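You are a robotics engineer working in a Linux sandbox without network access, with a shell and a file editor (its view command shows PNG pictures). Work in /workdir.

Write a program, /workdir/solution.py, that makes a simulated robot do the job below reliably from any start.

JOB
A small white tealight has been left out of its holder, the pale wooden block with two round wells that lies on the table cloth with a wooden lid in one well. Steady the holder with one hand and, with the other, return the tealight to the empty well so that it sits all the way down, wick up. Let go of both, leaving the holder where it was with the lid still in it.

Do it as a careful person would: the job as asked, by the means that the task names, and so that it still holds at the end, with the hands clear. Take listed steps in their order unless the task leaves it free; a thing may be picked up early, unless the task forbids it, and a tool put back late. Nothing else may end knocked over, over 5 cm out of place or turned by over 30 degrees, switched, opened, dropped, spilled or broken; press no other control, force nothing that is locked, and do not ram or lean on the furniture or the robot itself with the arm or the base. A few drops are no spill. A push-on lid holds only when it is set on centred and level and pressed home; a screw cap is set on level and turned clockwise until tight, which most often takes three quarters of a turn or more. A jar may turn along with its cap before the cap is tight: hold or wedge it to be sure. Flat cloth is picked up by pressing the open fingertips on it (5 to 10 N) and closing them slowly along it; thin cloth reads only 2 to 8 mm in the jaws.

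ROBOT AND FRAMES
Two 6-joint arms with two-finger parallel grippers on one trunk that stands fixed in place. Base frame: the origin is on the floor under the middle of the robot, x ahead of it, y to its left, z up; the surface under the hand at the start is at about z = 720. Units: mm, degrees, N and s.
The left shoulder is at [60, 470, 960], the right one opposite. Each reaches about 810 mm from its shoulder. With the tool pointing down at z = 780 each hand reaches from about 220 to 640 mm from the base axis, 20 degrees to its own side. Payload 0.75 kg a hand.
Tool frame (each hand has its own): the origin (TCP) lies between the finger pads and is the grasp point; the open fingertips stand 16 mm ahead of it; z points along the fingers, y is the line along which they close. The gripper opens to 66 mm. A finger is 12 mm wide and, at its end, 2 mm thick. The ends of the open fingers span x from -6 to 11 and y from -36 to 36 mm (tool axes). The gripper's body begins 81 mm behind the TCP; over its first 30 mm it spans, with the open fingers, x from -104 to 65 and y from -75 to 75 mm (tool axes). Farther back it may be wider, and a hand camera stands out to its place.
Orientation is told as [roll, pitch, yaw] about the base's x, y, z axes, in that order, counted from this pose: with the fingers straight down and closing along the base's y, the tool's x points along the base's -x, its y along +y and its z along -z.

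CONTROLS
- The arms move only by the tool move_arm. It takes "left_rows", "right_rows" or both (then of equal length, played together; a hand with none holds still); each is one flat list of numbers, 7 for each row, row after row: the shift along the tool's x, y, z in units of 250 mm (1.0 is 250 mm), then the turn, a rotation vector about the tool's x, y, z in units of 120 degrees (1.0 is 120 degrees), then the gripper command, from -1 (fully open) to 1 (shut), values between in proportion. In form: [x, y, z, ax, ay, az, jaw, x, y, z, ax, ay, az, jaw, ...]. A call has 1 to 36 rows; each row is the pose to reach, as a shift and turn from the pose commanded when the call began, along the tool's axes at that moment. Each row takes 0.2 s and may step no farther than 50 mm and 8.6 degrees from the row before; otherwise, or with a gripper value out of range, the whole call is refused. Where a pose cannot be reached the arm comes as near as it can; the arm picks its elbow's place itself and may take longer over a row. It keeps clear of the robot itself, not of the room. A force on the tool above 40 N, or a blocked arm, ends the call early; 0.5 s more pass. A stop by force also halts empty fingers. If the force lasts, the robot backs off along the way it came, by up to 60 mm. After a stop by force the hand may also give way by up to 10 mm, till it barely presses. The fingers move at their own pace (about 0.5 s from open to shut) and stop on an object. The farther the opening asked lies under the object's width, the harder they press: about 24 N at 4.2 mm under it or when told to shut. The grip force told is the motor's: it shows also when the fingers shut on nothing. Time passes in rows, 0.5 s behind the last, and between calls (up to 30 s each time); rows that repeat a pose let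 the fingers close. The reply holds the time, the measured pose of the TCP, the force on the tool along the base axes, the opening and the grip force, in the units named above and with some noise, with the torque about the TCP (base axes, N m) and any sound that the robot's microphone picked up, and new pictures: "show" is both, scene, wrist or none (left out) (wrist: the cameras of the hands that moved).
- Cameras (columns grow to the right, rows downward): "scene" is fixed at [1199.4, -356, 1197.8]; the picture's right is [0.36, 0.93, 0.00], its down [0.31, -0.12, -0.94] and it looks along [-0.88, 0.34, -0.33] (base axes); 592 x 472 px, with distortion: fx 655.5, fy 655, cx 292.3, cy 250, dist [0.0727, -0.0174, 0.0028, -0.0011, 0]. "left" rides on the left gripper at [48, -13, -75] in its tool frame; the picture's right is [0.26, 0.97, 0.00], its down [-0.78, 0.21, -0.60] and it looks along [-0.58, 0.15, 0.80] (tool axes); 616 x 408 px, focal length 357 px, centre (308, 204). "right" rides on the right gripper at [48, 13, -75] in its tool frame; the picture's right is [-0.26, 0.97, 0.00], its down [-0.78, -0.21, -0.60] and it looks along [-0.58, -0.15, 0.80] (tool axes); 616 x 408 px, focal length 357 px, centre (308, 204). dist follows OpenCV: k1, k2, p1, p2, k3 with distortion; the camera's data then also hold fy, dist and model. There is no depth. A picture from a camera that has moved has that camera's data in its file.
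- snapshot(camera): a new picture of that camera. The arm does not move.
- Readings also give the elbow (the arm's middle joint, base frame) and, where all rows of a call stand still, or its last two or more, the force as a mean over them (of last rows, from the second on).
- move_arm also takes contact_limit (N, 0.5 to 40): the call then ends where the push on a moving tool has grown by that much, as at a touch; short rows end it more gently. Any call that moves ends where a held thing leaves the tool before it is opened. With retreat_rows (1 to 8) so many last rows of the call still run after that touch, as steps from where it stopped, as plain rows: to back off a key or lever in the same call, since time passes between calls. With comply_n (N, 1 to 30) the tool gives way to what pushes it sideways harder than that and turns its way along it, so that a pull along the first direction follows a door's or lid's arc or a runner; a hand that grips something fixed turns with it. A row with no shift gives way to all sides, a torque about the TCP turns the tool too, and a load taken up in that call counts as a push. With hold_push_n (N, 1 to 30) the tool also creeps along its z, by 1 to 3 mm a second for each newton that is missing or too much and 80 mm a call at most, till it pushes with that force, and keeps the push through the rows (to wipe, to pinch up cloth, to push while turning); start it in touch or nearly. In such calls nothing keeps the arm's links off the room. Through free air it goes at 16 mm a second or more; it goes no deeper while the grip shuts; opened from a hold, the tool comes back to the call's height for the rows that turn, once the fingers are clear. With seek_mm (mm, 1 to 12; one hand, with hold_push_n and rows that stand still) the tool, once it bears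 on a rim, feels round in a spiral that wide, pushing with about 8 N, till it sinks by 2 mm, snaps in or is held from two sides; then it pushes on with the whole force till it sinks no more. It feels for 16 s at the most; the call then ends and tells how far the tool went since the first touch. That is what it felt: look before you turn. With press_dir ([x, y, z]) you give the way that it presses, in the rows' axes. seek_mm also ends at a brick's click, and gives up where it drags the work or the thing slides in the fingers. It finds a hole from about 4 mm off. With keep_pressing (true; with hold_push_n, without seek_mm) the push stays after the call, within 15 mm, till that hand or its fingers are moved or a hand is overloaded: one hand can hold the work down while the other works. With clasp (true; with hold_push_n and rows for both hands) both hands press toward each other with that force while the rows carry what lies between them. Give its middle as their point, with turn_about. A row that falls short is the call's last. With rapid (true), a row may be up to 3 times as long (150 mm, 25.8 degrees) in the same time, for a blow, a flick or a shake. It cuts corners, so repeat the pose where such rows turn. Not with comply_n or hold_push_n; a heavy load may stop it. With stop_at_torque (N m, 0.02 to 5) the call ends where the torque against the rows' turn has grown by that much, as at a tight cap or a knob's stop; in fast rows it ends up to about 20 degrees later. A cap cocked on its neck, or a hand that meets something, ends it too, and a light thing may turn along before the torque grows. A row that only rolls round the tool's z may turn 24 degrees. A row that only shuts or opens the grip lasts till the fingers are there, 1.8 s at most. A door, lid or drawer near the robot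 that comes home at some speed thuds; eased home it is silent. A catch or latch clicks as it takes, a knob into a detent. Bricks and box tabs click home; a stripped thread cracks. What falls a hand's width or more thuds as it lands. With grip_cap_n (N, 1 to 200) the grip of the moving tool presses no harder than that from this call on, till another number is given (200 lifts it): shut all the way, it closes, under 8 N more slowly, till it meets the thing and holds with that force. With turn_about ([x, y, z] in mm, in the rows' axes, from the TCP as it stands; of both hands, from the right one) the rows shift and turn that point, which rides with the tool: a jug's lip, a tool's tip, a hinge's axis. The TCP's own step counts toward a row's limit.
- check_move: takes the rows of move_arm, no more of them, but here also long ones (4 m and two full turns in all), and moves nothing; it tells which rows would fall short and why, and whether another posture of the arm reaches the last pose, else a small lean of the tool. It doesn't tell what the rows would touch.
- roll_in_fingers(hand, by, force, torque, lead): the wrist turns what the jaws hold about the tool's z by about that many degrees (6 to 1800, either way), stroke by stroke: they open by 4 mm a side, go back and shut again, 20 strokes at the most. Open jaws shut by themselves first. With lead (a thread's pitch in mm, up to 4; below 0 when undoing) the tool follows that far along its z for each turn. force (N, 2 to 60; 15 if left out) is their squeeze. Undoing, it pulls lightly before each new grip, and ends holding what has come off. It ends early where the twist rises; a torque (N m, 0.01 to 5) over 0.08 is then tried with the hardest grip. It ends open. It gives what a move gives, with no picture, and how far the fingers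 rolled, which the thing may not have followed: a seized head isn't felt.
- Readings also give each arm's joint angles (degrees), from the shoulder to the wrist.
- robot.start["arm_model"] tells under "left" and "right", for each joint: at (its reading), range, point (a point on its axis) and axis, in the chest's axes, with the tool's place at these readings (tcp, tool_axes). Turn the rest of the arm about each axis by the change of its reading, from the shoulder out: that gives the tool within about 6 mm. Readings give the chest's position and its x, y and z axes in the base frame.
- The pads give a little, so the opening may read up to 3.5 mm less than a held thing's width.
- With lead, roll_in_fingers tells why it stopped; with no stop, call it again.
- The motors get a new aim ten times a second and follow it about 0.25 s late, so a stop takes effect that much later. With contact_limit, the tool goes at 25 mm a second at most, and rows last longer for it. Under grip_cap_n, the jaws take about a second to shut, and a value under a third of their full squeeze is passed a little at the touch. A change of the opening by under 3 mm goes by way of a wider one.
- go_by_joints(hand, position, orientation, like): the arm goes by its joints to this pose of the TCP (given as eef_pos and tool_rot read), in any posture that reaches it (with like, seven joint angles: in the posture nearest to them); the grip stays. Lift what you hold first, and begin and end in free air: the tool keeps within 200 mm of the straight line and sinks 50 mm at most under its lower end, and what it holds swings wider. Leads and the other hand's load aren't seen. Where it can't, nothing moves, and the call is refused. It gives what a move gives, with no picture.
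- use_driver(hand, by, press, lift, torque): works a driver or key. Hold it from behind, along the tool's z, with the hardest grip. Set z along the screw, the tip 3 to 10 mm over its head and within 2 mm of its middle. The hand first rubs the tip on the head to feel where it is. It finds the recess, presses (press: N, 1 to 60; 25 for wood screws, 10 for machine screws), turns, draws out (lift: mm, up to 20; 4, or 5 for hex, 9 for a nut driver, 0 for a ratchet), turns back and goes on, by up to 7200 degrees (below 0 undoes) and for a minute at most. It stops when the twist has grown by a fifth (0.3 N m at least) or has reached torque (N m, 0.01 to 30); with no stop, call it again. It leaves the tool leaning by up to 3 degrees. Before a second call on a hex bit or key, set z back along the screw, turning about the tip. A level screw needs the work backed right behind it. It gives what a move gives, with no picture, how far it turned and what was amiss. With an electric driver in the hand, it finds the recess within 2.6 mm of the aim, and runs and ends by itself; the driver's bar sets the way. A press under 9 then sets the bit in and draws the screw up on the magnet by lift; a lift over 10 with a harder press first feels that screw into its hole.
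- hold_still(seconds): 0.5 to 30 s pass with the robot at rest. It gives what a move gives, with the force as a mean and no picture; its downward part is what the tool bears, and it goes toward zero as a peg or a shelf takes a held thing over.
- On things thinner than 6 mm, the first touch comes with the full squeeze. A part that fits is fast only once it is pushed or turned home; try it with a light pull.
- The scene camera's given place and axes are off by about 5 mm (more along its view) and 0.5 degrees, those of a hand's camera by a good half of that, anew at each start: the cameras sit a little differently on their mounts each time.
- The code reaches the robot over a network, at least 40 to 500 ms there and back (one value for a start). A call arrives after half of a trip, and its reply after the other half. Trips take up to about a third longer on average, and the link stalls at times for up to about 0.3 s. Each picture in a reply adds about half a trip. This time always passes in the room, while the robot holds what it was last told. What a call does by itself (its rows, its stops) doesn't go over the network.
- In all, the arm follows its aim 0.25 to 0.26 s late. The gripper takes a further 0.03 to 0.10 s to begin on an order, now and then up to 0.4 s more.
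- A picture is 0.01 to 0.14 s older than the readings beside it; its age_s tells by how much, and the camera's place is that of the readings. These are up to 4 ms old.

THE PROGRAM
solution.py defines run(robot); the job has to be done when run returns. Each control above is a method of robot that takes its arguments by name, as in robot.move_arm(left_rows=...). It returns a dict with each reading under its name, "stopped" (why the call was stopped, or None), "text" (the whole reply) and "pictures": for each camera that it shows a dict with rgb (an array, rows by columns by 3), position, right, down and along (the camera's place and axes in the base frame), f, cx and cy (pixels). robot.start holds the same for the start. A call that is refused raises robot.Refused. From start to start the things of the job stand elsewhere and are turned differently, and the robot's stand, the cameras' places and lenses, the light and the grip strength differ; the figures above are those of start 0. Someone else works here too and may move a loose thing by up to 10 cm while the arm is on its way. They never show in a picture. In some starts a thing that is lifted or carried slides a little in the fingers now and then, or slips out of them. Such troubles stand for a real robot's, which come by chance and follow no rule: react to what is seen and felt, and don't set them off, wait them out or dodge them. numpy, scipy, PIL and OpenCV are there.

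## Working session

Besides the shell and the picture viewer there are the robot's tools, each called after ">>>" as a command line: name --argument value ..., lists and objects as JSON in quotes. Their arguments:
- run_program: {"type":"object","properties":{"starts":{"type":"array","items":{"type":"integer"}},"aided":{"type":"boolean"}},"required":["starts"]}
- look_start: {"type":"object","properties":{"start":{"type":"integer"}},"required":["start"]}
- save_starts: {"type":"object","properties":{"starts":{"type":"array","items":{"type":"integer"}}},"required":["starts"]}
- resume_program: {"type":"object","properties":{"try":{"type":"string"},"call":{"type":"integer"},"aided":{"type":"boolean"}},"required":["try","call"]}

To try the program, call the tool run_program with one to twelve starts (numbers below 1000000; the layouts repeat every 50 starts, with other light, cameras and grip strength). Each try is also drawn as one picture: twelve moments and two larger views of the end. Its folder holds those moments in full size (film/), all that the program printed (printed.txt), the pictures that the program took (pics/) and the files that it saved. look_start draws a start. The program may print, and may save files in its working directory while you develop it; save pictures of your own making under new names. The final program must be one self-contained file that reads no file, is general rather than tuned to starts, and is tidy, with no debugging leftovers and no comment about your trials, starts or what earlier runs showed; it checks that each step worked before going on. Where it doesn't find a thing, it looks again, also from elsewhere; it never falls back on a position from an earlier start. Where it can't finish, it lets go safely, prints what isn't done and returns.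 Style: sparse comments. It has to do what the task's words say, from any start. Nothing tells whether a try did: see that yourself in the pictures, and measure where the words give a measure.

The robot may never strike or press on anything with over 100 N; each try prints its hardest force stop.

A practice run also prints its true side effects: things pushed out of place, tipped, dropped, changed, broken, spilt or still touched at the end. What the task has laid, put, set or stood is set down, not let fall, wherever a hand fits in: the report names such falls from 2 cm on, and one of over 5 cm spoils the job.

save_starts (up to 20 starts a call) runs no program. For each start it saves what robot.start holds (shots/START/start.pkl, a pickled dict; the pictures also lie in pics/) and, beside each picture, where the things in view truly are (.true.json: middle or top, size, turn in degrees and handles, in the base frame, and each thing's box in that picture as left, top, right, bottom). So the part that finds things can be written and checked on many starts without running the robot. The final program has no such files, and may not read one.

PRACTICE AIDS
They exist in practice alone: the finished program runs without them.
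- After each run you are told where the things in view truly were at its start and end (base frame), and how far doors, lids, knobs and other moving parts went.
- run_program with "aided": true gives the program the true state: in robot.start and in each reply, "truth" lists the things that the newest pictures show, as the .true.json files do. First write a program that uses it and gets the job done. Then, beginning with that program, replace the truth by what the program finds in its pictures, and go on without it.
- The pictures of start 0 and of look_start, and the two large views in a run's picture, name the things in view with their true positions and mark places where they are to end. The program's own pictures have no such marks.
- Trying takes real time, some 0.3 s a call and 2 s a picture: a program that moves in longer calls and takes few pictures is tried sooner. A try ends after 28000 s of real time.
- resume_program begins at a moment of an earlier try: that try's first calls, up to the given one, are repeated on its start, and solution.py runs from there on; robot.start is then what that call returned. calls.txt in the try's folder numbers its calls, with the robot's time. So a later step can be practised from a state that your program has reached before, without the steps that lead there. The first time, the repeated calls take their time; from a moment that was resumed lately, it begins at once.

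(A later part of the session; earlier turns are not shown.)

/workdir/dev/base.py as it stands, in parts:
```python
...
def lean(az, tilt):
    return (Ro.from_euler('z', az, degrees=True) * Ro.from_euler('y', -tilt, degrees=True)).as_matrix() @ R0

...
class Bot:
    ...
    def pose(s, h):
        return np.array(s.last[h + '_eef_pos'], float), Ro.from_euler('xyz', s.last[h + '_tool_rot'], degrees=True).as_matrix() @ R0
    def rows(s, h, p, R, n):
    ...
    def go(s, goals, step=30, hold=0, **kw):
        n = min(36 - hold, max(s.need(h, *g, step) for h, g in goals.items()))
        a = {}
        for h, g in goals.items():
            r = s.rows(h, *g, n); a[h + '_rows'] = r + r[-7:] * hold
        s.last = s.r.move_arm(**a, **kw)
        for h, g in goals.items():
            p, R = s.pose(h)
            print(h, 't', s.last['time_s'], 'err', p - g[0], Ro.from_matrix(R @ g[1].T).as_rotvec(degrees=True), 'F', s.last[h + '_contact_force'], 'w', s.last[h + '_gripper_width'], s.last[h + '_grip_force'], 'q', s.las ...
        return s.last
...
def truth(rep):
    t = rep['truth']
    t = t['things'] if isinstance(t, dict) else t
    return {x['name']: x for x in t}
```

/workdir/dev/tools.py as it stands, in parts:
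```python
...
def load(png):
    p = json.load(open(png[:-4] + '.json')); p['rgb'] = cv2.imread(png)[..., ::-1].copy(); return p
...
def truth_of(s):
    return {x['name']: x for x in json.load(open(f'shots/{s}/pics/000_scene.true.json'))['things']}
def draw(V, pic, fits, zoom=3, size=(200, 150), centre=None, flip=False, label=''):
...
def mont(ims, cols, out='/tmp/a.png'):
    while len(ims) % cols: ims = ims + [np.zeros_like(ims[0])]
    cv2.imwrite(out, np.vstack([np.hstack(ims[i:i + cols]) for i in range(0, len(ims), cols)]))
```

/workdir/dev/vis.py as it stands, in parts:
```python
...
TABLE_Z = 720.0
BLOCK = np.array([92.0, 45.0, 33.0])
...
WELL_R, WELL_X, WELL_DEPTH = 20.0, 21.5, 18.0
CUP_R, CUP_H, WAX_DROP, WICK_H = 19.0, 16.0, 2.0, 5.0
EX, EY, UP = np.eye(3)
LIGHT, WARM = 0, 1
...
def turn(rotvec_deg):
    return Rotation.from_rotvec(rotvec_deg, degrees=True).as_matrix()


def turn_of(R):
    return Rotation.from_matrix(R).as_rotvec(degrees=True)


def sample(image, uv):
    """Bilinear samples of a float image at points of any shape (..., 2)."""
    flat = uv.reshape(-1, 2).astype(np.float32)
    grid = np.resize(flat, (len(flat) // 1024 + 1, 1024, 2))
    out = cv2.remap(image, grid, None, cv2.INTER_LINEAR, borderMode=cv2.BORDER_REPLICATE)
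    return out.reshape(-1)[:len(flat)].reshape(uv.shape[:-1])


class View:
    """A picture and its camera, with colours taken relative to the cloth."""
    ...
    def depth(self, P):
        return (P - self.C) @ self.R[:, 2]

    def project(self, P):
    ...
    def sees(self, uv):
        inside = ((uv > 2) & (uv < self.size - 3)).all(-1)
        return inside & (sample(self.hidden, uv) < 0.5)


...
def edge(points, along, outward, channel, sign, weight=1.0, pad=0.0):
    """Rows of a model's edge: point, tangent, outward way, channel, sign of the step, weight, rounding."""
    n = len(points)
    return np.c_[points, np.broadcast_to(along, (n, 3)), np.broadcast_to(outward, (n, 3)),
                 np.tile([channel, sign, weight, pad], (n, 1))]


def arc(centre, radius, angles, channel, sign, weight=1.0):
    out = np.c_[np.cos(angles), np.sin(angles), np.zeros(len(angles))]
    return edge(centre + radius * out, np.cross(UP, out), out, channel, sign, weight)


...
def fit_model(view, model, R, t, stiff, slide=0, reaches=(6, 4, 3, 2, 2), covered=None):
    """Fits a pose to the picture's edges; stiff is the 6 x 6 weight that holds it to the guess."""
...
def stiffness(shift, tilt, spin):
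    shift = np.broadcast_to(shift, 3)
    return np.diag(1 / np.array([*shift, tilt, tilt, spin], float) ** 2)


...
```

View /tmp/a.png

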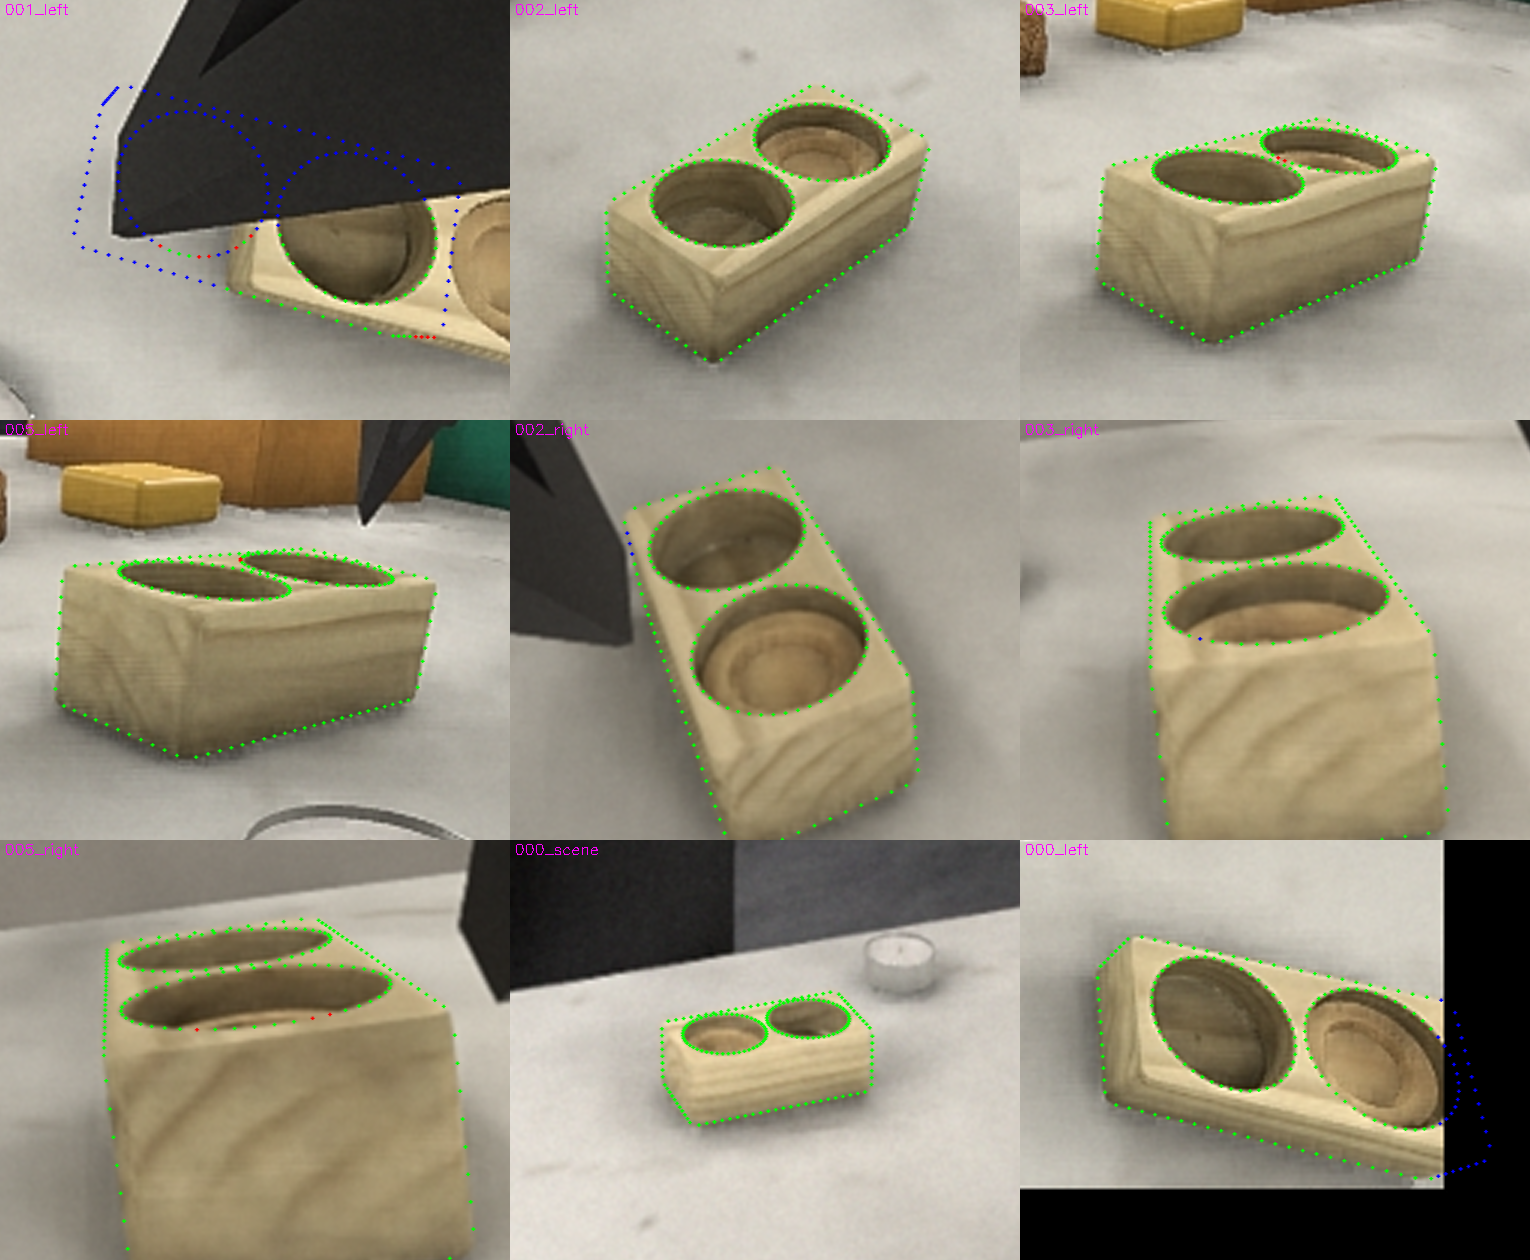

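```bash
cd /workdir; cat > dev/vis2.py <<'E'


def cup_edges(eye, on_cloth=True):
    """Origin in the middle of the tealight's rim, z along the wick."""
    facing = np.arctan2(eye[1], eye[0])
    graze = np.arccos(min(CUP_R / max(np.hypot(*eye[:2]), 1e-6), 1))
    near = facing + np.linspace(-1, 1, 26) * max(graze - 0.1, 0.05)
    far = facing + np.pi + np.linspace(-1, 1, 30) * (np.pi - graze - 0.15)
    back = facing + np.pi + np.linspace(-1, 1, 24) * (np.pi - graze - 0.55)
    parts = [arc(0, CUP_R, far, LIGHT, 1), arc(-WAX_DROP * UP, CUP_R - 0.3, back, LIGHT, -1)]
    if graze > 0.4:
        channel, sign = (LIGHT, -1) if on_cloth else (WARM, 1)
        parts += [arc(0, CUP_R, near, LIGHT, -1, 0.6), arc(-CUP_H * UP, CUP_R, near, channel, sign, 0.7)]
        for a in (facing - graze, facing + graze):
            out = np.array([np.cos(a), np.sin(a), 0])
            parts.append(edge(CUP_R * out - np.linspace(5, CUP_H - 1.5, 5)[:, None] * UP, UP, out, channel, sign, 0.5))
    return np.vstack(parts)


def wick_contrast(view, fit):
    """How much darker than the wax the wick is, and how far from white the wax is."""
    g = np.mgrid[-14:14.1:1, -14:14.1:1].reshape(2, -1).T
    g = g[np.hypot(*g.T) < 14]
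    wax = view.project(np.c_[g, np.full(len(g), -WAX_DROP)] @ fit.R.T + fit.t)
    wax = wax[view.sees(wax)]
    if len(wax) < 100:
        return 0.0, 1.0
    level = np.median(sample(view.light, wax))
    stem = view.project(fit.t + (np.linspace(1.5, WICK_H - 1, 4) - WAX_DROP)[:, None] * fit.R[:, 2])
    scale = view.f[0] / view.depth(fit.t)
    shifts = np.mgrid[-2.5:2.6:0.25, -2.5:2.6:0.25].reshape(2, -1).T * scale
    at = stem + shifts[:, None]
    wick = np.where(view.sees(at), sample(view.light, at), level).mean(1).min()
    tint = np.hypot(np.median(sample(view.warm, wax)), np.median(sample(view.red, wax)))
    return 1 - wick / level, max(tint / level, 0.7 - level)


SEARCH_X, SEARCH_Y = np.arange(230, 680, 1.5), np.arange(-300, 330, 1.5)


def top_view(view, image, z):
    x, y = np.meshgrid(SEARCH_X, SEARCH_Y, indexing='ij')
    P = np.stack([x, y, np.full_like(x, z)], -1)
    uv = view.project(P)
    return sample(image, uv), view.sees(uv) & (view.depth(P) > 40)


def ring_peaks(response, z, count):
    peaks = np.argwhere((response == cv2.dilate(response, np.ones((13, 13), np.uint8))) & (response > 0))
    peaks = peaks[np.argsort(-response[tuple(peaks.T)])][:count]
    return [np.array([SEARCH_X[i], SEARCH_Y[j], z]) for i, j in peaks]


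def ring_kernel(radius, width):
    x, y = np.meshgrid(*[np.arange(-18, 19) * 1.5] * 2, indexing='ij')
    r = np.hypot(x, y) + 1e-6
    ring = np.exp(-0.5 * ((r - radius) / width) ** 2)
    return (ring / ring.sum()).astype(np.float32), (x / r).astype(np.float32), (y / r).astype(np.float32)


def loose(view):
    """How freely a thing on the table may seem to lie in this camera."""
    return stiffness((40, 40, 3), 0.7, 20) if view.dist is not None else stiffness((40, 40, 15), 4, 20)


def search_holder(view):
    z = TABLE_Z + BLOCK[2]
    light, valid = top_view(view, view.light, z)
    warm, _ = top_view(view, view.warm, z)
    gx, gy = np.gradient(cv2.GaussianBlur(light, (0, 0), 1))
    norm = valid * (warm > 0.06) / (np.hypot(gx, gy) + 0.02)
    ring, cx, cy = ring_kernel(WELL_R, 2.0)
    wells = cv2.filter2D(gx * norm, -1, ring * cx) + cv2.filter2D(gy * norm, -1, ring * cy)
    best = None
    for well in ring_peaks(wells, z, 4):
        angles = np.radians(np.arange(0, 360, 5))
        ways = np.c_[np.cos(angles), np.sin(angles), 0 * angles]
        others = (well + 2 * WELL_X * ways)[:, :2] - [SEARCH_X[0], SEARCH_Y[0]]
        k = np.argmax(sample(wells, others[:, ::-1] / 1.5))
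        fit = fit_model(view, holder_edges, turn(np.degrees(angles[k]) * UP), well + WELL_X * ways[k], loose(view),
                        reaches=(9, 7, 5, 4, 3, 2, 2))
        if fit.support > 0.75 and fit.seen > 0.65 and (best is None or fit.support * fit.seen > best.support * best.seen):
            best = fit
    return best


def empty_side(view, fit):
    """Positive where the well at +x is the empty one: its far wall stays dark all the way down."""
    eye = fit.R.T @ (view.C - fit.t)
    levels = []
    for s in (1, -1):
        g = np.mgrid[-17:17.1:1, -17:17.1:1].reshape(2, -1).T
        g = g[np.hypot(*g.T) < 17]
        lid = np.c_[g + [s * WELL_X, 0], np.full(len(g), -8.0)]
        mouth = lid + (eye - lid) * (8 / (eye[2] + 8))
        uv = view.project(lid[np.hypot(mouth[:, 0] - s * WELL_X, mouth[:, 1]) < WELL_R - 2] @ fit.R.T + fit.t)
        uv = uv[view.sees(uv)] if len(uv) else uv
        if len(uv) < 40:
            return 0.0
        levels.append(np.mean(sample(view.light + 2 * view.red, uv)))
    return levels[1] - levels[0]


def cup_quality(view, fit):
    wick, tint = wick_contrast(view, fit)
    need = min(0.07 * view.f[0] / view.depth(fit.t), 0.2)
    return fit.support * min(wick / need, 1) * (tint < 0.13) * (fit.seen > 0.6)


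def search_cup(view):
    z = TABLE_Z + CUP_H
    light, valid = top_view(view, view.light, z - 1)
    colour, _ = top_view(view, cv2.blur(np.hypot(view.warm, view.red), (3, 3)), z - 1)
    valid = cv2.erode((valid & (colour < 0.12) & (cv2.blur(light, (5, 5)) > 0.5)).astype(np.uint8), np.ones((3, 3)))
    detail = cv2.GaussianBlur(light, (0, 0), 0.6) - cv2.GaussianBlur(light, (0, 0), 1.6)
    detail = np.tanh((detail / 0.03) ** 2) * valid
    response = cv2.filter2D(detail, -1, ring_kernel(CUP_R - 0.5, 1.8)[0] - 0.7 * ring_kernel(12, 1.5)[0]
                            + 0.15 * ring_kernel(0, 2.5)[0])
    best, quality = None, 0.5
    for t in ring_peaks(response, z, 6):
        scale = view.f[0] / view.depth(t)
        fit = fit_model(view, cup_edges, np.eye(3), t, loose(view), slide=max(5, 5 * scale), reaches=(5, 4, 3, 2, 2))
        if cup_quality(view, fit) > quality:
            best, quality = fit, cup_quality(view, fit)
    return best
E
cat dev/vis.py dev/vis2.py > dev/V.py
cat > dev/t2.py <<'E'
import sys; sys.path.insert(0,'dev')
from tools import *; from V import *
import time
ims=[]
for f in ['001_left','002_left','003_left','005_left','000_scene','003_right']:
    pic=load(f'runs/002_start0/pics/{f}.png');V=View(pic)
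    F=search_cup(V)
    if F is None: print(f,None);continue
    print(f,F.t-[337,59,736],turn_of(F.R),F.support,F.seen,np.sqrt(np.diag(F.cov)),wick_contrast(V,F))
    ims.append(draw(V,pic,[F],flip='scene' not in f,label=f,zoom=4,size=(120,100),centre=V.project(F.t-[0,0,8])))
mont(ims,3)
for s in range(20):
    d=pickle.load(open(f'shots/{s}/start.pkl','rb'));T=truth_of(s)
    for c in ['scene','left','right']:
        t0=time.time();V=View(d['pictures'][c]);H=search_holder(V);F=search_cup(V)
        o=f'{s} {c} '
        if H: o+=f"H {H.t-T['wooden holder block']['centre']-[0,0,17]} {H.support:.2f} {H.seen:.2f} e {empty_side(V,H)*H.R[1,0]:.2f} "
        if F: o+=f"T {F.t-T['tealight']['centre']-[0,0,8]} {F.support:.2f} {F.seen:.2f} {np.array(wick_contrast(V,F))}"
        if H or F or c=='scene':print(o,round(time.time()-t0,2))
E
python3 dev/t2.py
```

```text
001_left [ 13.07 -35.17  13.92] [-4.11  1.74  0.03] 0.7490537950191006 1.0 [ 0.34  0.35  2.82  1.72  2.2  19.07] (np.float32(0.28869528), np.float32(0.009271955))
002_left [ -2.32 -14.49   4.04] [-3.14  0.86  0.04] 0.9084799466172941 1.0 [ 0.4   0.58  1.05  1.1   1.51 19.32] (np.float32(0.44376045), np.float32(0.009354657))
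003_left [ 8.42 -3.57  8.46] [-2.97  0.11  0.02] 0.9472464236976773 1.0 [ 0.39  0.43  0.47  0.65  1.11 19.38] (np.float32(0.4834069), np.float32(0.008037394))
005_left [ -0.12 -30.09   7.98] [-2.49 -0.22 -0.15] 0.9360504992434692 1.0 [ 0.35  0.52  0.3   0.45  0.91 19.55] (np.float32(0.5282845), np.float32(0.0114782145))
000_scene [-10.17  -8.14  -0.5 ] [ 0.04 -0.08 -0.02] 0.6363179408142281 1.0 [ 5.38  2.6   2.84  0.67  0.66 20.  ] (np.float32(0.084533334), np.float32(0.00862309))
003_right [32.7  18.02 19.64] [2.9  3.97 0.16] 0.8880740145376014 0.8793103448275862 [ 0.52  4.52  1.05  1.46  1.21 18.42] (np.float32(0.22944224), np.float32(0.007844385))
0 scene H [-10.88  -6.7   -3.16] 1.00 1.00 e 0.33 T [-10.17  -8.14  -0.5 ] 0.64 1.00 [0.08 0.01] 0.24
0 left H [ -7.68 -23.67   7.31] 1.00 0.83 e 0.35  0.18
0 right H [ 6.26  3.36 -6.94] 1.00 0.82 e 0.31  0.18
1 scene H [22.73  1.18  2.25] 1.00 1.00 e 0.35 T [24.93  5.37  0.86] 0.89 1.00 [0.28 0.02] 0.21
2 scene H [-0.15  3.94 -4.34] 1.00 1.00 e 0.35 T [-1.08 -0.7  -1.25] 0.94 1.00 [0.22 0.01] 0.21
2 left H [ -5.33 -12.89   0.02] 1.00 0.84 e 0.34  0.2
2 right T [-8.48  0.61 -5.74] 0.78 1.00 [0.28 0.01] 0.19
3 scene H [-7.83  1.14 -5.43] 1.00 1.00 e 0.42 T [-2.94  0.52 -1.3 ] 0.91 1.00 [0.13 0.01] 0.29
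3 left T [ 3.57 -7.79 -1.49] 0.82 0.65 [0.34 0.01] 0.26
3 right H [ -1.03 -14.18 -12.89] 0.99 0.77 e 0.29  0.26
4 scene H [-8.78  5.44 -7.64] 1.00 1.00 e 0.33 T [ 0.09  6.53 -3.43] 0.90 1.00 [0.26 0.01] 0.24
4 left H [  2.29   9.6  -11.1 ] 0.99 0.82 e 0.32 T [ 2.84 11.3   0.11] 0.63 1.00 [0.24 0.01] 0.2
4 right H [14.34  8.15 -7.56] 0.99 0.93 e 0.29  0.2
5 scene H [ 2.7   0.36 -8.18] 0.93 1.00 e 0.38 T [ 9.02  3.02 -1.19] 0.88 1.00 [0.17 0.01] 0.23
5 right H [-7.82 12.7  -1.97] 1.00 0.69 e 0.33 T [-9.35 13.99  6.01] 0.81 1.00 [0.34 0.01] 0.18
6 scene H [ 2.48  2.89 -1.45] 1.00 1.00 e 0.28 T [ 3.44  3.62 -0.33] 0.76 1.00 [0.13 0.01] 0.2
6 left H [ -9.15 -26.08   8.4 ] 0.99 0.87 e 0.32  0.18
6 right T [ 4.18  6.96 -2.42] 0.73 0.77 [0.32 0.01] 0.18
7 scene H [ -6.62 -10.37  -3.17] 0.99 1.00 e 0.32 T [-4.79 -6.91 -0.78] 0.92 1.00 [0.26 0.01] 0.2
7 left H [-1.06 -5.35 -4.15] 1.00 0.81 e 0.35 T [-4.84 -2.86 -4.95] 0.78 1.00 [0.25 0.01] 0.18
7 right H [-6.27 -3.76 -5.91] 0.99 1.00 e 0.30 T [-5.91 -1.47 -6.75] 0.63 0.86 [0.14 0.01] 0.17
8 scene H [-1.93 -4.11 -6.83] 1.00 0.96 e 0.38 T [ 5.18 -5.75 -2.71] 0.89 1.00 [0.11 0.01] 0.21
8 left H [-20.39  -8.36  -3.01] 0.99 0.67 e 0.34  0.18
8 right H [ 7.4   0.07 -5.24] 1.00 0.91 e 0.31  0.18
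9 scene H [-6.01 -0.05 -5.99] 1.00 0.97 e 0.38 T [-2.69 -1.86 -2.4 ] 0.94 1.00 [0.12 0.01] 0.21
9 left H [13.18 -2.   -4.05] 1.00 0.92 e 0.36  0.19
9 right T [-2.83  2.06  0.35] 0.92 1.00 [0.28 0.01] 0.18
10 scene H [-12.91  14.42   0.88] 1.00 1.00 e 0.36 T [-13.76  18.59   1.39] 0.93 1.00 [0.11 0.01] 0.2
10 left H [10.22  5.8  -6.57] 1.00 0.97 e 0.32 T [ 3.96  9.54 -5.02] 0.67 0.82 [0.16 0.01] 0.18
10 right H [10.19 -2.   -1.15] 1.00 0.91 e 0.29  0.17
11 scene H [ 1.79  1.1  -1.23] 0.99 1.00 e 0.26 T [ 2.47  4.65 -0.04] 0.94 1.00 [0.33 0.01] 0.2
11 right H [ 5.6  14.99  6.38] 1.00 1.00 e 0.29  0.17
12 scene H [-1.15 -2.08 -2.32] 1.00 1.00 e 0.39 T [-0.21 -1.02 -0.58] 0.90 1.00 [0.18 0.01] 0.21
12 right H [-22.57  10.61   0.08] 1.00 0.98 e 0.29  0.18
13 scene H [-13.87   5.7   -5.96] 0.99 1.00 e 0.38 T [-10.09   7.14  -2.21] 0.92 1.00 [0.24 0.01] 0.21
13 left T [-2.37  3.74  1.55] 0.77 1.00 [0.14 0.01] 0.18
13 right H [9.77 1.02 3.68] 1.00 0.74 e 0.30  0.19
14 scene H [-0.21  2.87 -6.33] 0.99 1.00 e 0.38 T [ 3.5  -1.49 -1.98] 0.90 1.00 [0.27 0.01] 0.22
14 left T [ -8.92   6.26 -10.53] 0.77 1.00 [0.24 0.01] 0.18
14 right H [-10.08   1.32  -2.35] 0.98 0.80 e 0.29  0.18
15 scene H [ 3.01  1.15 -5.88] 1.00 0.93 e 0.39 T [ 4.26  0.72 -1.66] 0.92 1.00 [0.17 0.01] 0.23
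15 left T [-2.05 -3.9  -4.78] 0.81 0.72 [0.22 0.01] 0.19
16 scene H [-10.29 -11.76   2.55] 1.00 1.00 e 0.34 T [-11.92 -12.96   1.77] 0.91 1.00 [0.27 0.01] 0.21
16 left H [-16.08   3.21  -5.6 ] 1.00 0.91 e 0.31  0.19
16 right H [ -6.62  -3.92 -11.37] 1.00 0.96 e 0.30  0.23
17 scene H [-3.43 -3.86 -2.12] 1.00 1.00 e 0.40 T [-3.94 -2.9  -0.43] 0.92 1.00 [0.16 0.01] 0.22
17 left T [ 5.49 -9.25  4.56] 0.87 1.00 [0.29 0.01] 0.19
17 right H [ 8.17 12.66 -5.31] 1.00 1.00 e 0.32  0.18
18 scene H [-4.95 -2.16  1.99] 1.00 1.00 e 0.40 T [-6.97  1.48  1.11] 0.91 1.00 [0.28 0.01] 0.21
18 left T [ 4.75 -1.28 -3.51] 0.84 0.65 [0.25 0.01] 0.17
18 right H [-5.95  8.28 -4.  ] 1.00 0.95 e 0.30  0.19
19 scene H [-17.24  -2.86  -1.59] 0.98 1.00 e 0.31 T [-14.06   0.8    0.82] 0.89 1.00 [0.14 0.01] 0.22
```

View /tmp/a.png

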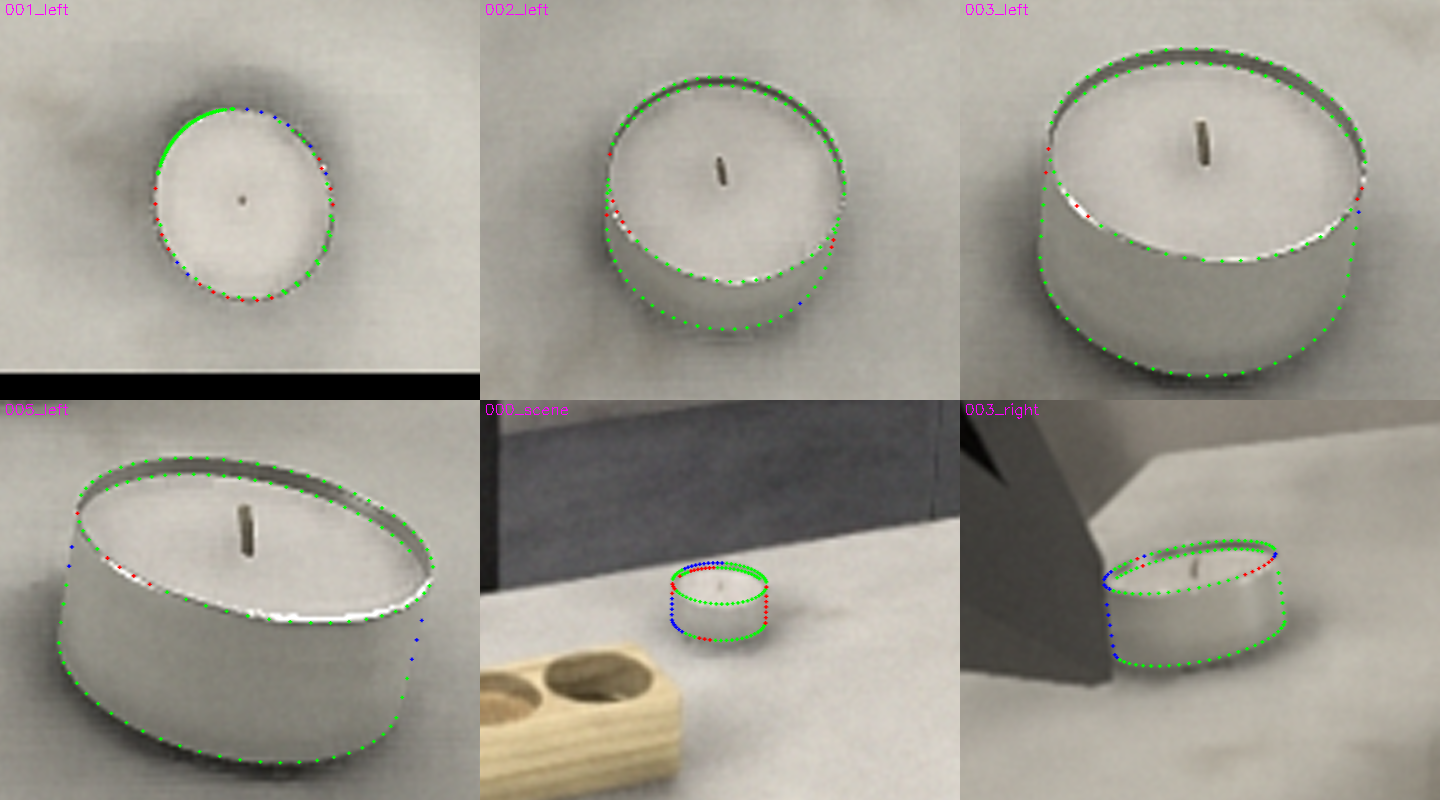

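```bash
cd /workdir; cat > dev/kin.py <<'E'

class Kin:
    def __init__(s, m, chest):
        u = [0, 1, 3, 4, 5, 6]
        s.at = np.array(m['at'])[u]; s.pt = np.array(m['point'])[u] + chest; s.ax = np.array(m['axis'])[u]
        s.ax /= np.linalg.norm(s.ax, axis=1)[:, None]
        s.tcp = np.array(m['tcp']) + chest; s.Rt = Ro.from_matrix(np.array(m['tool_axes']).T).as_matrix()
    def fk(s, q):
        R = np.eye(3); t = np.zeros(3); A = []; P = []
        for a, p, d in zip(s.ax, s.pt, q - s.at):
            A.append(R @ a); P.append(R @ p + t)
            Rj = Ro.from_rotvec(a * d, degrees=True).as_matrix()
            t = t + R @ (p - Rj @ p); R = R @ Rj
        p = R @ s.tcp + t; A = np.array(A)
        J = np.vstack([np.radians(np.cross(A, p - np.array(P))).T, A.T])
        return p, R @ s.Rt, J
def qof(rep, h):
    return np.array(rep[h + '_joint angles'])[[0, 1, 3, 4, 5, 6]]
E
cat > dev/e2.py <<'E'
def run(robot):
    import pickle
    b = Bot(robot)
    T = truth(robot.start)
    K = {h: Kin(robot.start['arm_model'][h], np.array(robot.start['chest position'])) for h in ('left', 'right')}
    az = -54
    for i in range(2):
        b.go({'left': (np.array([400, 0, 850.]), lean(az, 25)), 'right': (np.array([420, -200, 830.]), lean(90, 45))})
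    log = []
    def step(dq, hold=1):
        a = {}
        for h in K:
            q = qof(b.last, h); p0, R0_, _ = K[h].fk(q); p1, R1, _ = K[h].fk(q + dq)
            a[h + '_rows'] = [float(v) for v in (*(R0_.T @ (p1 - p0) / 250), *(Ro.from_matrix(R0_.T @ R1).as_rotvec(degrees=True) / 120), -1)] * (1 + hold)
        b.last = robot.move_arm(**a); log.append((np.array(dq), {k: v for k, v in b.last.items() if k != 'pictures'}))
    step(np.zeros(6), 2)
    for sg, n in ((1, 10), (-1, 16), (1, 16)):
        for i in range(n): step(sg * .25 * np.array([1, 1, 1, 1.5, 1.5, 1.5]), 2)
    for i in range(6): step(np.zeros(6), 8)
    for a in (-4, 4, -3, 3, -2, 2, -1.5, 1.5, -1, 1):
        step(a * np.ones(6), 2); step(np.zeros(6), 2)
    pickle.dump((robot.start['arm_model'], log), open('log.pkl', 'wb'))
E
cat dev/base.py dev/kin.py dev/e2.py > solution.py
```

```text
(no output)
```

>>> run_program --starts '[0,1,2]' --aided true

```text
start 0: the program crashed; ended at 85 s after 52 calls; force stops 0; side effects: none; picture: runs/003_start0/film.png
truly, at the start (base frame, mm): wooden holder block middle [420.0, -50.0, 736.0], turned -90.0 degrees; tealight middle [337.0, 59.0, 728.0], turned -14.0 degrees; block top [420.0, -29.0, 735.0], turned -90.0 degrees; round wooden lid middle [420.0, -72.0, 740.0], turned -90.0 degrees; beeswax block middle [650.0, -230.0, 732.0], turned -78.0 degrees; foil wrapping sheet middle [410.0, -450.0, 721.0], its own corners [[338.0, -355.0, 721.0], [324.0, -534.0, 720.0], [484.0, -545.0, 720.0], [495.0, -367.0, 721.0]], 100% lying open; felt waxing block middle [600.0, 180.0, 735.0], turned -98.0 degrees; sanding block middle [670.0, -100.0, 735.0], turned -15.0 degrees
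truly, at the end (base frame, mm): wooden holder block middle [420.0, -50.0, 736.0], turned -90.0 degrees; tealight middle [337.0, 59.0, 728.0], turned -14.0 degrees; block top [420.0, -29.0, 735.0], turned -90.0 degrees; round wooden lid middle [420.0, -72.0, 740.0], turned -90.0 degrees; foil wrapping sheet middle [410.0, -450.0, 721.0], its own corners [[338.0, -355.0, 721.0], [324.0, -534.0, 720.0], [484.0, -545.0, 720.0], [495.0, -367.0, 721.0]], 100% lying open; beeswax block middle [650.0, -230.0, 732.0], turned -78.0 degrees; felt waxing block middle [600.0, 180.0, 735.0], turned -98.0 degrees; sanding block middle [670.0, -100.0, 735.0], turned -15.0 degrees
left t 3.7 err [-2.7  1.1  3.8] [ 0.13 -0.01  0.04] F [-11.9, 15.8, 2.9] w 66.0 0.1 q [54.3, 36.0, 0.0, 80.2, -0.3, 39.0, 0.5] None
right t 3.7 err [-1.2  0.3  5.1] [ 0.   -0.35 -0.05] F [-13.0, -4.1, 3.5] w 66.0 0.1 q [19.8, 26.0, 0.0, 113.3, 67.3, 46.0, -122.0] None
left t 4.8 err [ 0.3 -0.4 -0.3] [ 0.   0.  -0.1] F [-11.8, 14.0, 3.3] w 66.0 0.1 q [54.1, 36.9, 0.0, 79.5, -0.1, 38.7, 0.1] None
right t 4.8 err [0.2 0.1 0.2] [0.   0.14 0.14] F [-14.2, -3.2, 3.5] w 66.0 0.0 q [19.7, 27.0, 0.0, 112.7, 67.4, 46.2, -122.3] None
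Traceback (most recent call last):
  File "solution.py", line 86, in run
    step(a * np.ones(6), 2); step(np.zeros(6), 2)
    ~~~~^^^^^^^^^^^^^^^^^^^
  File "solution.py", line 80, in step
    b.last = robot.move_arm(**a); log.append((np.array(dq), {k: v for k, v in b.last.items() if k != 'pictures'}))
             ~~~~~~~~~~~~~~^^^^^
Refused: row 1 steps farther than a row can; nothing moved

start 1: the program crashed; ended at 93 s after 52 calls; force stops 0; side effects: none; picture: runs/003_start1/film.png
truly, at the start (base frame, mm): wooden holder block middle [420.0, -100.0, 736.0], turned -90.0 degrees; tealight middle [373.0, 40.0, 728.0], turned -68.0 degrees; block top [420.0, -79.0, 735.0], turned -90.0 degrees; round wooden lid middle [420.0, -122.0, 740.0], turned -90.0 degrees; felt waxing block middle [600.0, 130.0, 735.0], turned -98.0 degrees; beeswax block middle [650.0, -280.0, 732.0], turned -78.0 degrees; sanding block middle [670.0, -150.0, 735.0], turned -15.0 degrees; foil wrapping sheet middle [410.0, -500.0, 721.0], its own corners [[338.0, -405.0, 721.0], [324.0, -584.0, 720.0], [484.0, -595.0, 720.0], [495.0, -417.0, 721.0]], 100% lying open
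truly, at the end (base frame, mm): wooden holder block middle [420.0, -100.0, 736.0], turned -90.0 degrees; tealight middle [373.0, 40.0, 728.0], turned -68.0 degrees; block top [420.0, -79.0, 735.0], turned -90.0 degrees; round wooden lid middle [420.0, -122.0, 740.0], turned -90.0 degrees; felt waxing block middle [600.0, 130.0, 735.0], turned -98.0 degrees; beeswax block middle [650.0, -280.0, 732.0], turned -78.0 degrees; sanding block middle [670.0, -150.0, 735.0], turned -15.0 degrees
left t 3.9 err [1.1 2.1 5.3] [ 0.19 -0.43  0.21] F [-4.2, 6.7, 3.2] w 66.0 0.1 q [54.1, 36.0, 0.0, 80.0, -0.9, 38.9, 0.8] None
right t 3.9 err [-1.9  0.   4.2] [ 0.   -0.42 -0.02] F [-13.8, -4.4, 4.0] w 66.0 0.1 q [19.9, 25.9, 0.0, 113.6, 67.7, 45.7, -122.5] None
left t 5.1 err [ 0.6 -0.7  1.4] [-0.4  -0.29 -0.  ] F [-2.7, 3.6, 3.6] w 66.0 0.1 q [54.1, 36.5, 0.0, 80.0, 0.0, 38.0, 0.1] None
right t 5.1 err [-0.1 -0.1 -0.2] [ 0.2   0.07 -0.03] F [-13.6, -3.1, 3.7] w 66.0 0.0 q [19.6, 27.0, 0.0, 113.0, 67.8, 46.2, -122.7] None
Traceback (most recent call last):
  File "solution.py", line 86, in run
    step(a * np.ones(6), 2); step(np.zeros(6), 2)
    ~~~~^^^^^^^^^^^^^^^^^^^
  File "solution.py", line 80, in step
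    b.last = robot.move_arm(**a); log.append((np.array(dq), {k: v for k, v in b.last.items() if k != 'pictures'}))
             ~~~~~~~~~~~~~~^^^^^
Refused: row 1 steps farther than a row can; nothing moved

start 2: the program crashed; ended at 82 s after 52 calls; force stops 0; side effects: none; picture: runs/003_start2/film.png
truly, at the start (base frame, mm): wooden holder block middle [420.0, -50.0, 736.0], turned -90.0 degrees; tealight middle [508.0, 2.0, 728.0], turned -152.0 degrees; block top [420.0, -29.0, 735.0], turned -90.0 degrees; round wooden lid middle [420.0, -72.0, 740.0], turned -90.0 degrees; beeswax block middle [650.0, -230.0, 732.0], turned -78.0 degrees; felt waxing block middle [600.0, 180.0, 735.0], turned -98.0 degrees; foil wrapping sheet middle [410.0, -450.0, 721.0], its own corners [[338.0, -355.0, 721.0], [324.0, -534.0, 720.0], [484.0, -545.0, 720.0], [495.0, -367.0, 721.0]], 100% lying open; sanding block middle [670.0, -100.0, 735.0], turned -15.0 degrees
truly, at the end (base frame, mm): wooden holder block middle [420.0, -50.0, 736.0], turned -90.0 degrees; tealight middle [508.0, 2.0, 728.0], turned -152.0 degrees; block top [420.0, -29.0, 735.0], turned -90.0 degrees; round wooden lid middle [420.0, -72.0, 740.0], turned -90.0 degrees; felt waxing block middle [600.0, 180.0, 735.0], turned -98.0 degrees; sanding block middle [670.0, -100.0, 735.0], turned -15.0 degrees
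left t 3.7 err [-3.1  2.9  3.9] [0.43 0.09 0.28] F [-10.9, 14.0, 2.0] w 66.0 0.0 q [54.3, 35.8, 0.0, 80.5, -0.7, 39.1, 0.9] None
right t 3.7 err [-1.5  1.4  4.5] [ 0.1  -0.35 -0.15] F [-10.5, -3.1, 3.9] w 66.0 0.1 q [20.0, 26.0, 0.0, 113.4, 67.7, 45.8, -122.2] None
left t 4.7 err [ 0.5 -0.6  0. ] [-0.03  0.21 -0.38] F [-10.6, 13.4, 2.6] w 66.0 0.0 q [54.0, 36.9, 0.0, 79.4, 0.5, 38.9, -0.7] None
right t 4.7 err [-0.2  0.4  0.2] [ 0.2   0.07 -0.13] F [-12.1, -2.2, 4.0] w 66.0 0.1 q [19.7, 27.0, 0.0, 113.0, 68.0, 46.1, -122.7] None
Traceback (most recent call last):
  File "solution.py", line 86, in run
    step(a * np.ones(6), 2); step(np.zeros(6), 2)
    ~~~~^^^^^^^^^^^^^^^^^^^
  File "solution.py", line 80, in step
    b.last = robot.move_arm(**a); log.append((np.array(dq), {k: v for k, v in b.last.items() if k != 'pictures'}))
             ~~~~~~~~~~~~~~^^^^^
Refused: row 1 steps farther than a row can; nothing moved
```

```bash
cd /workdir; sed -i 's/for a in (-4, 4, -3, 3, -2, 2, -1.5, 1.5, -1, 1):/for a in (-2.4, 2.4, -2, 2, -1.5, 1.5, -1, 1):/; s/step(a \* np.ones(6), 2); step/step(a * np.array([1, 1, -1, 1, 1, 1]), 2); step/' dev/e2.py; cat dev/base.py dev/kin.py dev/e2.py > solution.py
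cat > dev/a2.py <<'E'
import sys,pickle,glob; sys.path.insert(0,'dev')
exec(open('dev/base.py').read()+open('dev/kin.py').read())
import matplotlib; matplotlib.use('Agg'); import matplotlib.pyplot as plt
fs=sorted(glob.glob(sys.argv[1]+'_start*/log.pkl'))
fig,ax=plt.subplots(2*len(fs),6,figsize=(18,4.4*len(fs)))
for k,f in enumerate(fs):
    m,log=pickle.load(open(f,'rb'))
    for h,c in (('left','b'),('right','r')):
        K=Kin(m[h],np.array([0,0,960.]))
        qc=np.cumsum([l[0] for l in log],0);q=np.array([qof(l[1],h) for l in log]);
        tau=np.array([K.fk(qq)[2].T@np.r_[np.array(l[1][h+'_contact_force'])*180/np.pi/1000,l[1][h+'_ft_torque']] for qq,l in zip(q,log)])
        e=np.array([K.fk(qq)[0]-l[1][h+'_eef_pos'] for qq,l in zip(q,log)]);print(h,'fk err',e.mean(0),e.std(0))
        for j in range(6):
            ax[2*k,j].plot(qc[:,j]-(q[:,j]-q[0,j]),c+'.-',lw=.5,ms=3);ax[2*k,j].set_title(f'cmd-q j{j}',fontsize=8)
            ax[2*k+1,j].plot(qc[:,j]-(q[:,j]-q[0,j]),tau[:,j],c+'.',ms=3)
plt.tight_layout();plt.savefig('/tmp/a.png',dpi=90)
E
python3 -c "import matplotlib; print(matplotlib.__version__)"
```

```text
Traceback (most recent call last):
  File "<string>", line 1, in <module>
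    import matplotlib; print(matplotlib.__version__)
    ^^^^^^^^^^^^^^^^^
ModuleNotFoundError: No module named 'matplotlib'
```

>>> run_program --starts '[0,1,2]' --aided true

```text
start 0: the program ran to its end; ended at 108 s after 67 calls; force stops 0; side effects: none; picture: runs/004_start0/film.png
truly, at the start (base frame, mm): wooden holder block middle [420.0, -50.0, 736.0], turned -90.0 degrees; tealight middle [337.0, 59.0, 728.0], turned -14.0 degrees; block top [420.0, -29.0, 735.0], turned -90.0 degrees; round wooden lid middle [420.0, -72.0, 740.0], turned -90.0 degrees; beeswax block middle [650.0, -230.0, 732.0], turned -78.0 degrees; foil wrapping sheet middle [410.0, -450.0, 721.0], its own corners [[338.0, -355.0, 721.0], [324.0, -534.0, 720.0], [484.0, -545.0, 720.0], [495.0, -367.0, 721.0]], 100% lying open; felt waxing block middle [600.0, 180.0, 735.0], turned -98.0 degrees; sanding block middle [670.0, -100.0, 735.0], turned -15.0 degrees
truly, at the end (base frame, mm): wooden holder block middle [420.0, -50.0, 736.0], turned -90.0 degrees; tealight middle [337.0, 59.0, 728.0], turned -14.0 degrees; block top [420.0, -29.0, 735.0], turned -90.0 degrees; round wooden lid middle [420.0, -72.0, 740.0], turned -90.0 degrees; foil wrapping sheet middle [410.0, -450.0, 721.0], its own corners [[338.0, -355.0, 721.0], [324.0, -534.0, 720.0], [484.0, -545.0, 720.0], [495.0, -367.0, 721.0]], 100% lying open; beeswax block middle [650.0, -230.0, 732.0], turned -78.0 degrees; felt waxing block middle [600.0, 180.0, 735.0], turned -98.0 degrees; sanding block middle [670.0, -100.0, 735.0], turned -15.0 degrees
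left t 3.8 err [-1.6  1.8  3.9] [ 0.4  -0.04  0.23] F [-11.3, 15.8, 3.2] w 66.0 0.1 q [54.3, 36.1, 0.0, 80.0, -0.7, 39.3, 0.9] None
right t 3.8 err [-0.9  0.2  4.5] [ 0.2  -0.42 -0.13] F [-13.2, -4.0, 3.7] w 66.0 0.1 q [19.8, 26.1, 0.0, 113.4, 67.8, 45.9, -122.5] None
left t 4.9 err [-1.1 -1.1 -0.3] [ 0.08  0.06 -0.5 ] F [-11.8, 14.0, 3.5] w 66.0 0.1 q [54.2, 36.9, 0.0, 79.5, 0.1, 38.8, -0.4] None
right t 4.9 err [-0.6  0.2  0.4] [ 0.1   0.14 -0.16] F [-13.7, -3.3, 4.0] w 66.0 0.0 q [19.7, 26.9, 0.0, 113.0, 67.7, 46.1, -122.4] None

start 1: the program ran to its end; ended at 118 s after 67 calls; force stops 0; side effects: none; picture: runs/004_start1/film.png
truly, at the start (base frame, mm): wooden holder block middle [420.0, -100.0, 736.0], turned -90.0 degrees; tealight middle [373.0, 40.0, 728.0], turned -68.0 degrees; block top [420.0, -79.0, 735.0], turned -90.0 degrees; round wooden lid middle [420.0, -122.0, 740.0], turned -90.0 degrees; felt waxing block middle [600.0, 130.0, 735.0], turned -98.0 degrees; beeswax block middle [650.0, -280.0, 732.0], turned -78.0 degrees; sanding block middle [670.0, -150.0, 735.0], turned -15.0 degrees; foil wrapping sheet middle [410.0, -500.0, 721.0], its own corners [[338.0, -405.0, 721.0], [324.0, -584.0, 720.0], [484.0, -595.0, 720.0], [495.0, -417.0, 721.0]], 100% lying open
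truly, at the end (base frame, mm): wooden holder block middle [420.0, -100.0, 736.0], turned -90.0 degrees; tealight middle [373.0, 40.0, 728.0], turned -68.0 degrees; block top [420.0, -79.0, 735.0], turned -90.0 degrees; round wooden lid middle [420.0, -122.0, 740.0], turned -90.0 degrees; felt waxing block middle [600.0, 130.0, 735.0], turned -98.0 degrees; beeswax block middle [650.0, -280.0, 732.0], turned -78.0 degrees
left t 3.8 err [1.4 2.2 5.4] [ 0.13 -0.35  0.37] F [-5.3, 8.3, 2.7] w 66.0 0.1 q [54.1, 36.1, 0.0, 79.9, -0.8, 39.0, 0.9] None
right t 3.8 err [-2.2  0.1  4.6] [-0.1  -0.35 -0.05] F [-13.6, -4.4, 3.7] w 66.0 0.1 q [19.9, 25.9, 0.0, 113.6, 67.5, 45.8, -122.2] None
left t 5.0 err [-0.1  0.6 -1.1] [0.03 0.13 0.16] F [-7.3, 10.1, 2.4] w 66.0 0.1 q [54.1, 36.7, 0.0, 79.9, 0.0, 38.5, 0.2] None
right t 5.0 err [ 0.4  0.7 -0.4] [0.3  0.07 0.27] F [-13.9, -3.0, 3.3] w 66.0 0.0 q [19.6, 27.2, 0.0, 112.7, 67.8, 46.4, -122.8] None

start 2: the program ran to its end; ended at 104 s after 67 calls; force stops 0; side effects: none; picture: runs/004_start2/film.png
truly, at the start (base frame, mm): wooden holder block middle [420.0, -50.0, 736.0], turned -90.0 degrees; tealight middle [508.0, 2.0, 728.0], turned -152.0 degrees; block top [420.0, -29.0, 735.0], turned -90.0 degrees; round wooden lid middle [420.0, -72.0, 740.0], turned -90.0 degrees; beeswax block middle [650.0, -230.0, 732.0], turned -78.0 degrees; felt waxing block middle [600.0, 180.0, 735.0], turned -98.0 degrees; foil wrapping sheet middle [410.0, -450.0, 721.0], its own corners [[338.0, -355.0, 721.0], [324.0, -534.0, 720.0], [484.0, -545.0, 720.0], [495.0, -367.0, 721.0]], 100% lying open; sanding block middle [670.0, -100.0, 735.0], turned -15.0 degrees
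truly, at the end (base frame, mm): wooden holder block middle [420.0, -50.0, 736.0], turned -90.0 degrees; block top [420.0, -29.0, 735.0], turned -90.0 degrees; round wooden lid middle [420.0, -72.0, 740.0], turned -90.0 degrees; felt waxing block middle [600.0, 180.0, 735.0], turned -98.0 degrees; sanding block middle [670.0, -100.0, 735.0], turned -15.0 degrees
left t 3.7 err [-3.1  2.9  3.9] [0.43 0.09 0.28] F [-10.9, 14.0, 2.0] w 66.0 0.0 q [54.3, 35.8, 0.0, 80.5, -0.7, 39.1, 0.9] None
right t 3.7 err [-1.5  1.4  4.5] [ 0.1  -0.35 -0.15] F [-10.5, -3.1, 3.9] w 66.0 0.1 q [20.0, 26.0, 0.0, 113.4, 67.7, 45.8, -122.2] None
left t 4.7 err [ 0.5 -0.6  0. ] [-0.03  0.21 -0.38] F [-10.6, 13.4, 2.6] w 66.0 0.0 q [54.0, 36.9, 0.0, 79.4, 0.5, 38.9, -0.7] None
right t 4.7 err [-0.2  0.4  0.2] [ 0.2   0.07 -0.13] F [-12.1, -2.2, 4.0] w 66.0 0.1 q [19.7, 27.0, 0.0, 113.0, 68.0, 46.1, -122.7] None
```

```bash
cd /workdir; cat >> dev/tools.py <<'E'
def plot(series, w=290, h=190, title=''):
    im = np.full((h, w, 3), 255, np.uint8)
    X = np.concatenate([s[0] for s in series]); Y = np.concatenate([s[1] for s in series])
    x0, x1, y0, y1 = X.min(), X.max() + 1e-9, Y.min(), Y.max() + 1e-9
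    f = lambda x, y: (int(35 + (x - x0) / (x1 - x0) * (w - 42)), int(h - 16 - (y - y0) / (y1 - y0) * (h - 32)))
    if y0 < 0 < y1: cv2.line(im, f(x0, 0), f(x1, 0), (200, 200, 200))
    for x, y, c, line in series:
        for i in range(len(x)):
            cv2.circle(im, f(x[i], y[i]), 2, c, -1)
            if line and i: cv2.line(im, f(x[i - 1], y[i - 1]), f(x[i], y[i]), c)
    for t, p in ((f'{y1:.2f}', (0, 20)), (f'{y0:.2f}', (0, h - 16)), (f'{x0:.1f}', (30, h - 3)), (f'{x1:.1f}', (w - 35, h - 3)), (title, (80, 11))):
        cv2.putText(im, t, p, 0, .38, (0, 0, 0))
    return im
E
cat > dev/a2.py <<'E'
import sys,pickle,glob; sys.path.insert(0,'dev')
from tools import *
exec(open('dev/base.py').read()+open('dev/kin.py').read())
fs=sorted(glob.glob(sys.argv[1]+'_start*/log.pkl'));ims=[]
for k,f in enumerate(fs):
    m,log=pickle.load(open(f,'rb'));A=[[] for j in range(6)];B=[[] for j in range(6)]
    for h,c in (('left',(255,0,0)),('right',(0,0,255))):
        K=Kin(m[h],np.array([0,0,960.]))
        qc=np.cumsum([l[0] for l in log],0);q=np.array([qof(l[1],h) for l in log]);
        tau=np.array([K.fk(qq)[2].T@np.r_[np.array(l[1][h+'_contact_force'])*180/np.pi/1000,l[1][h+'_ft_torque']] for qq,l in zip(q,log)])
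        e=np.array([K.fk(qq)[0]-l[1][h+'_eef_pos'] for qq,l in zip(q,log)]);print(h,'fk err',e.mean(0),e.std(0))
        for j in range(6):
            d=qc[:,j]-(q[:,j]-q[0,j])
            A[j].append((np.arange(len(d)),d,c,1));B[j].append((d,tau[:,j],c,0))
    ims+=[plot(a,title=f'cmd-q j{j}') for j,a in enumerate(A)]+[plot(a,title='tau vs cmd-q') for a in B]
mont(ims,6)
E
python3 dev/a2.py runs/004
```

```text
left fk err [ 0.01  0.14 -0.15] [0.29 0.27 0.35]
right fk err [-0.01 -0.01 -0.1 ] [0.28 0.23 0.25]
left fk err [ 0.14 -0.03  0.04] [0.28 0.25 0.36]
right fk err [ 0.04 -0.02 -0.05] [0.28 0.22 0.28]
left fk err [ 0.02  0.04 -0.05] [0.26 0.23 0.3 ]
right fk err [-0.07 -0.01  0.06] [0.26 0.23 0.26]
```

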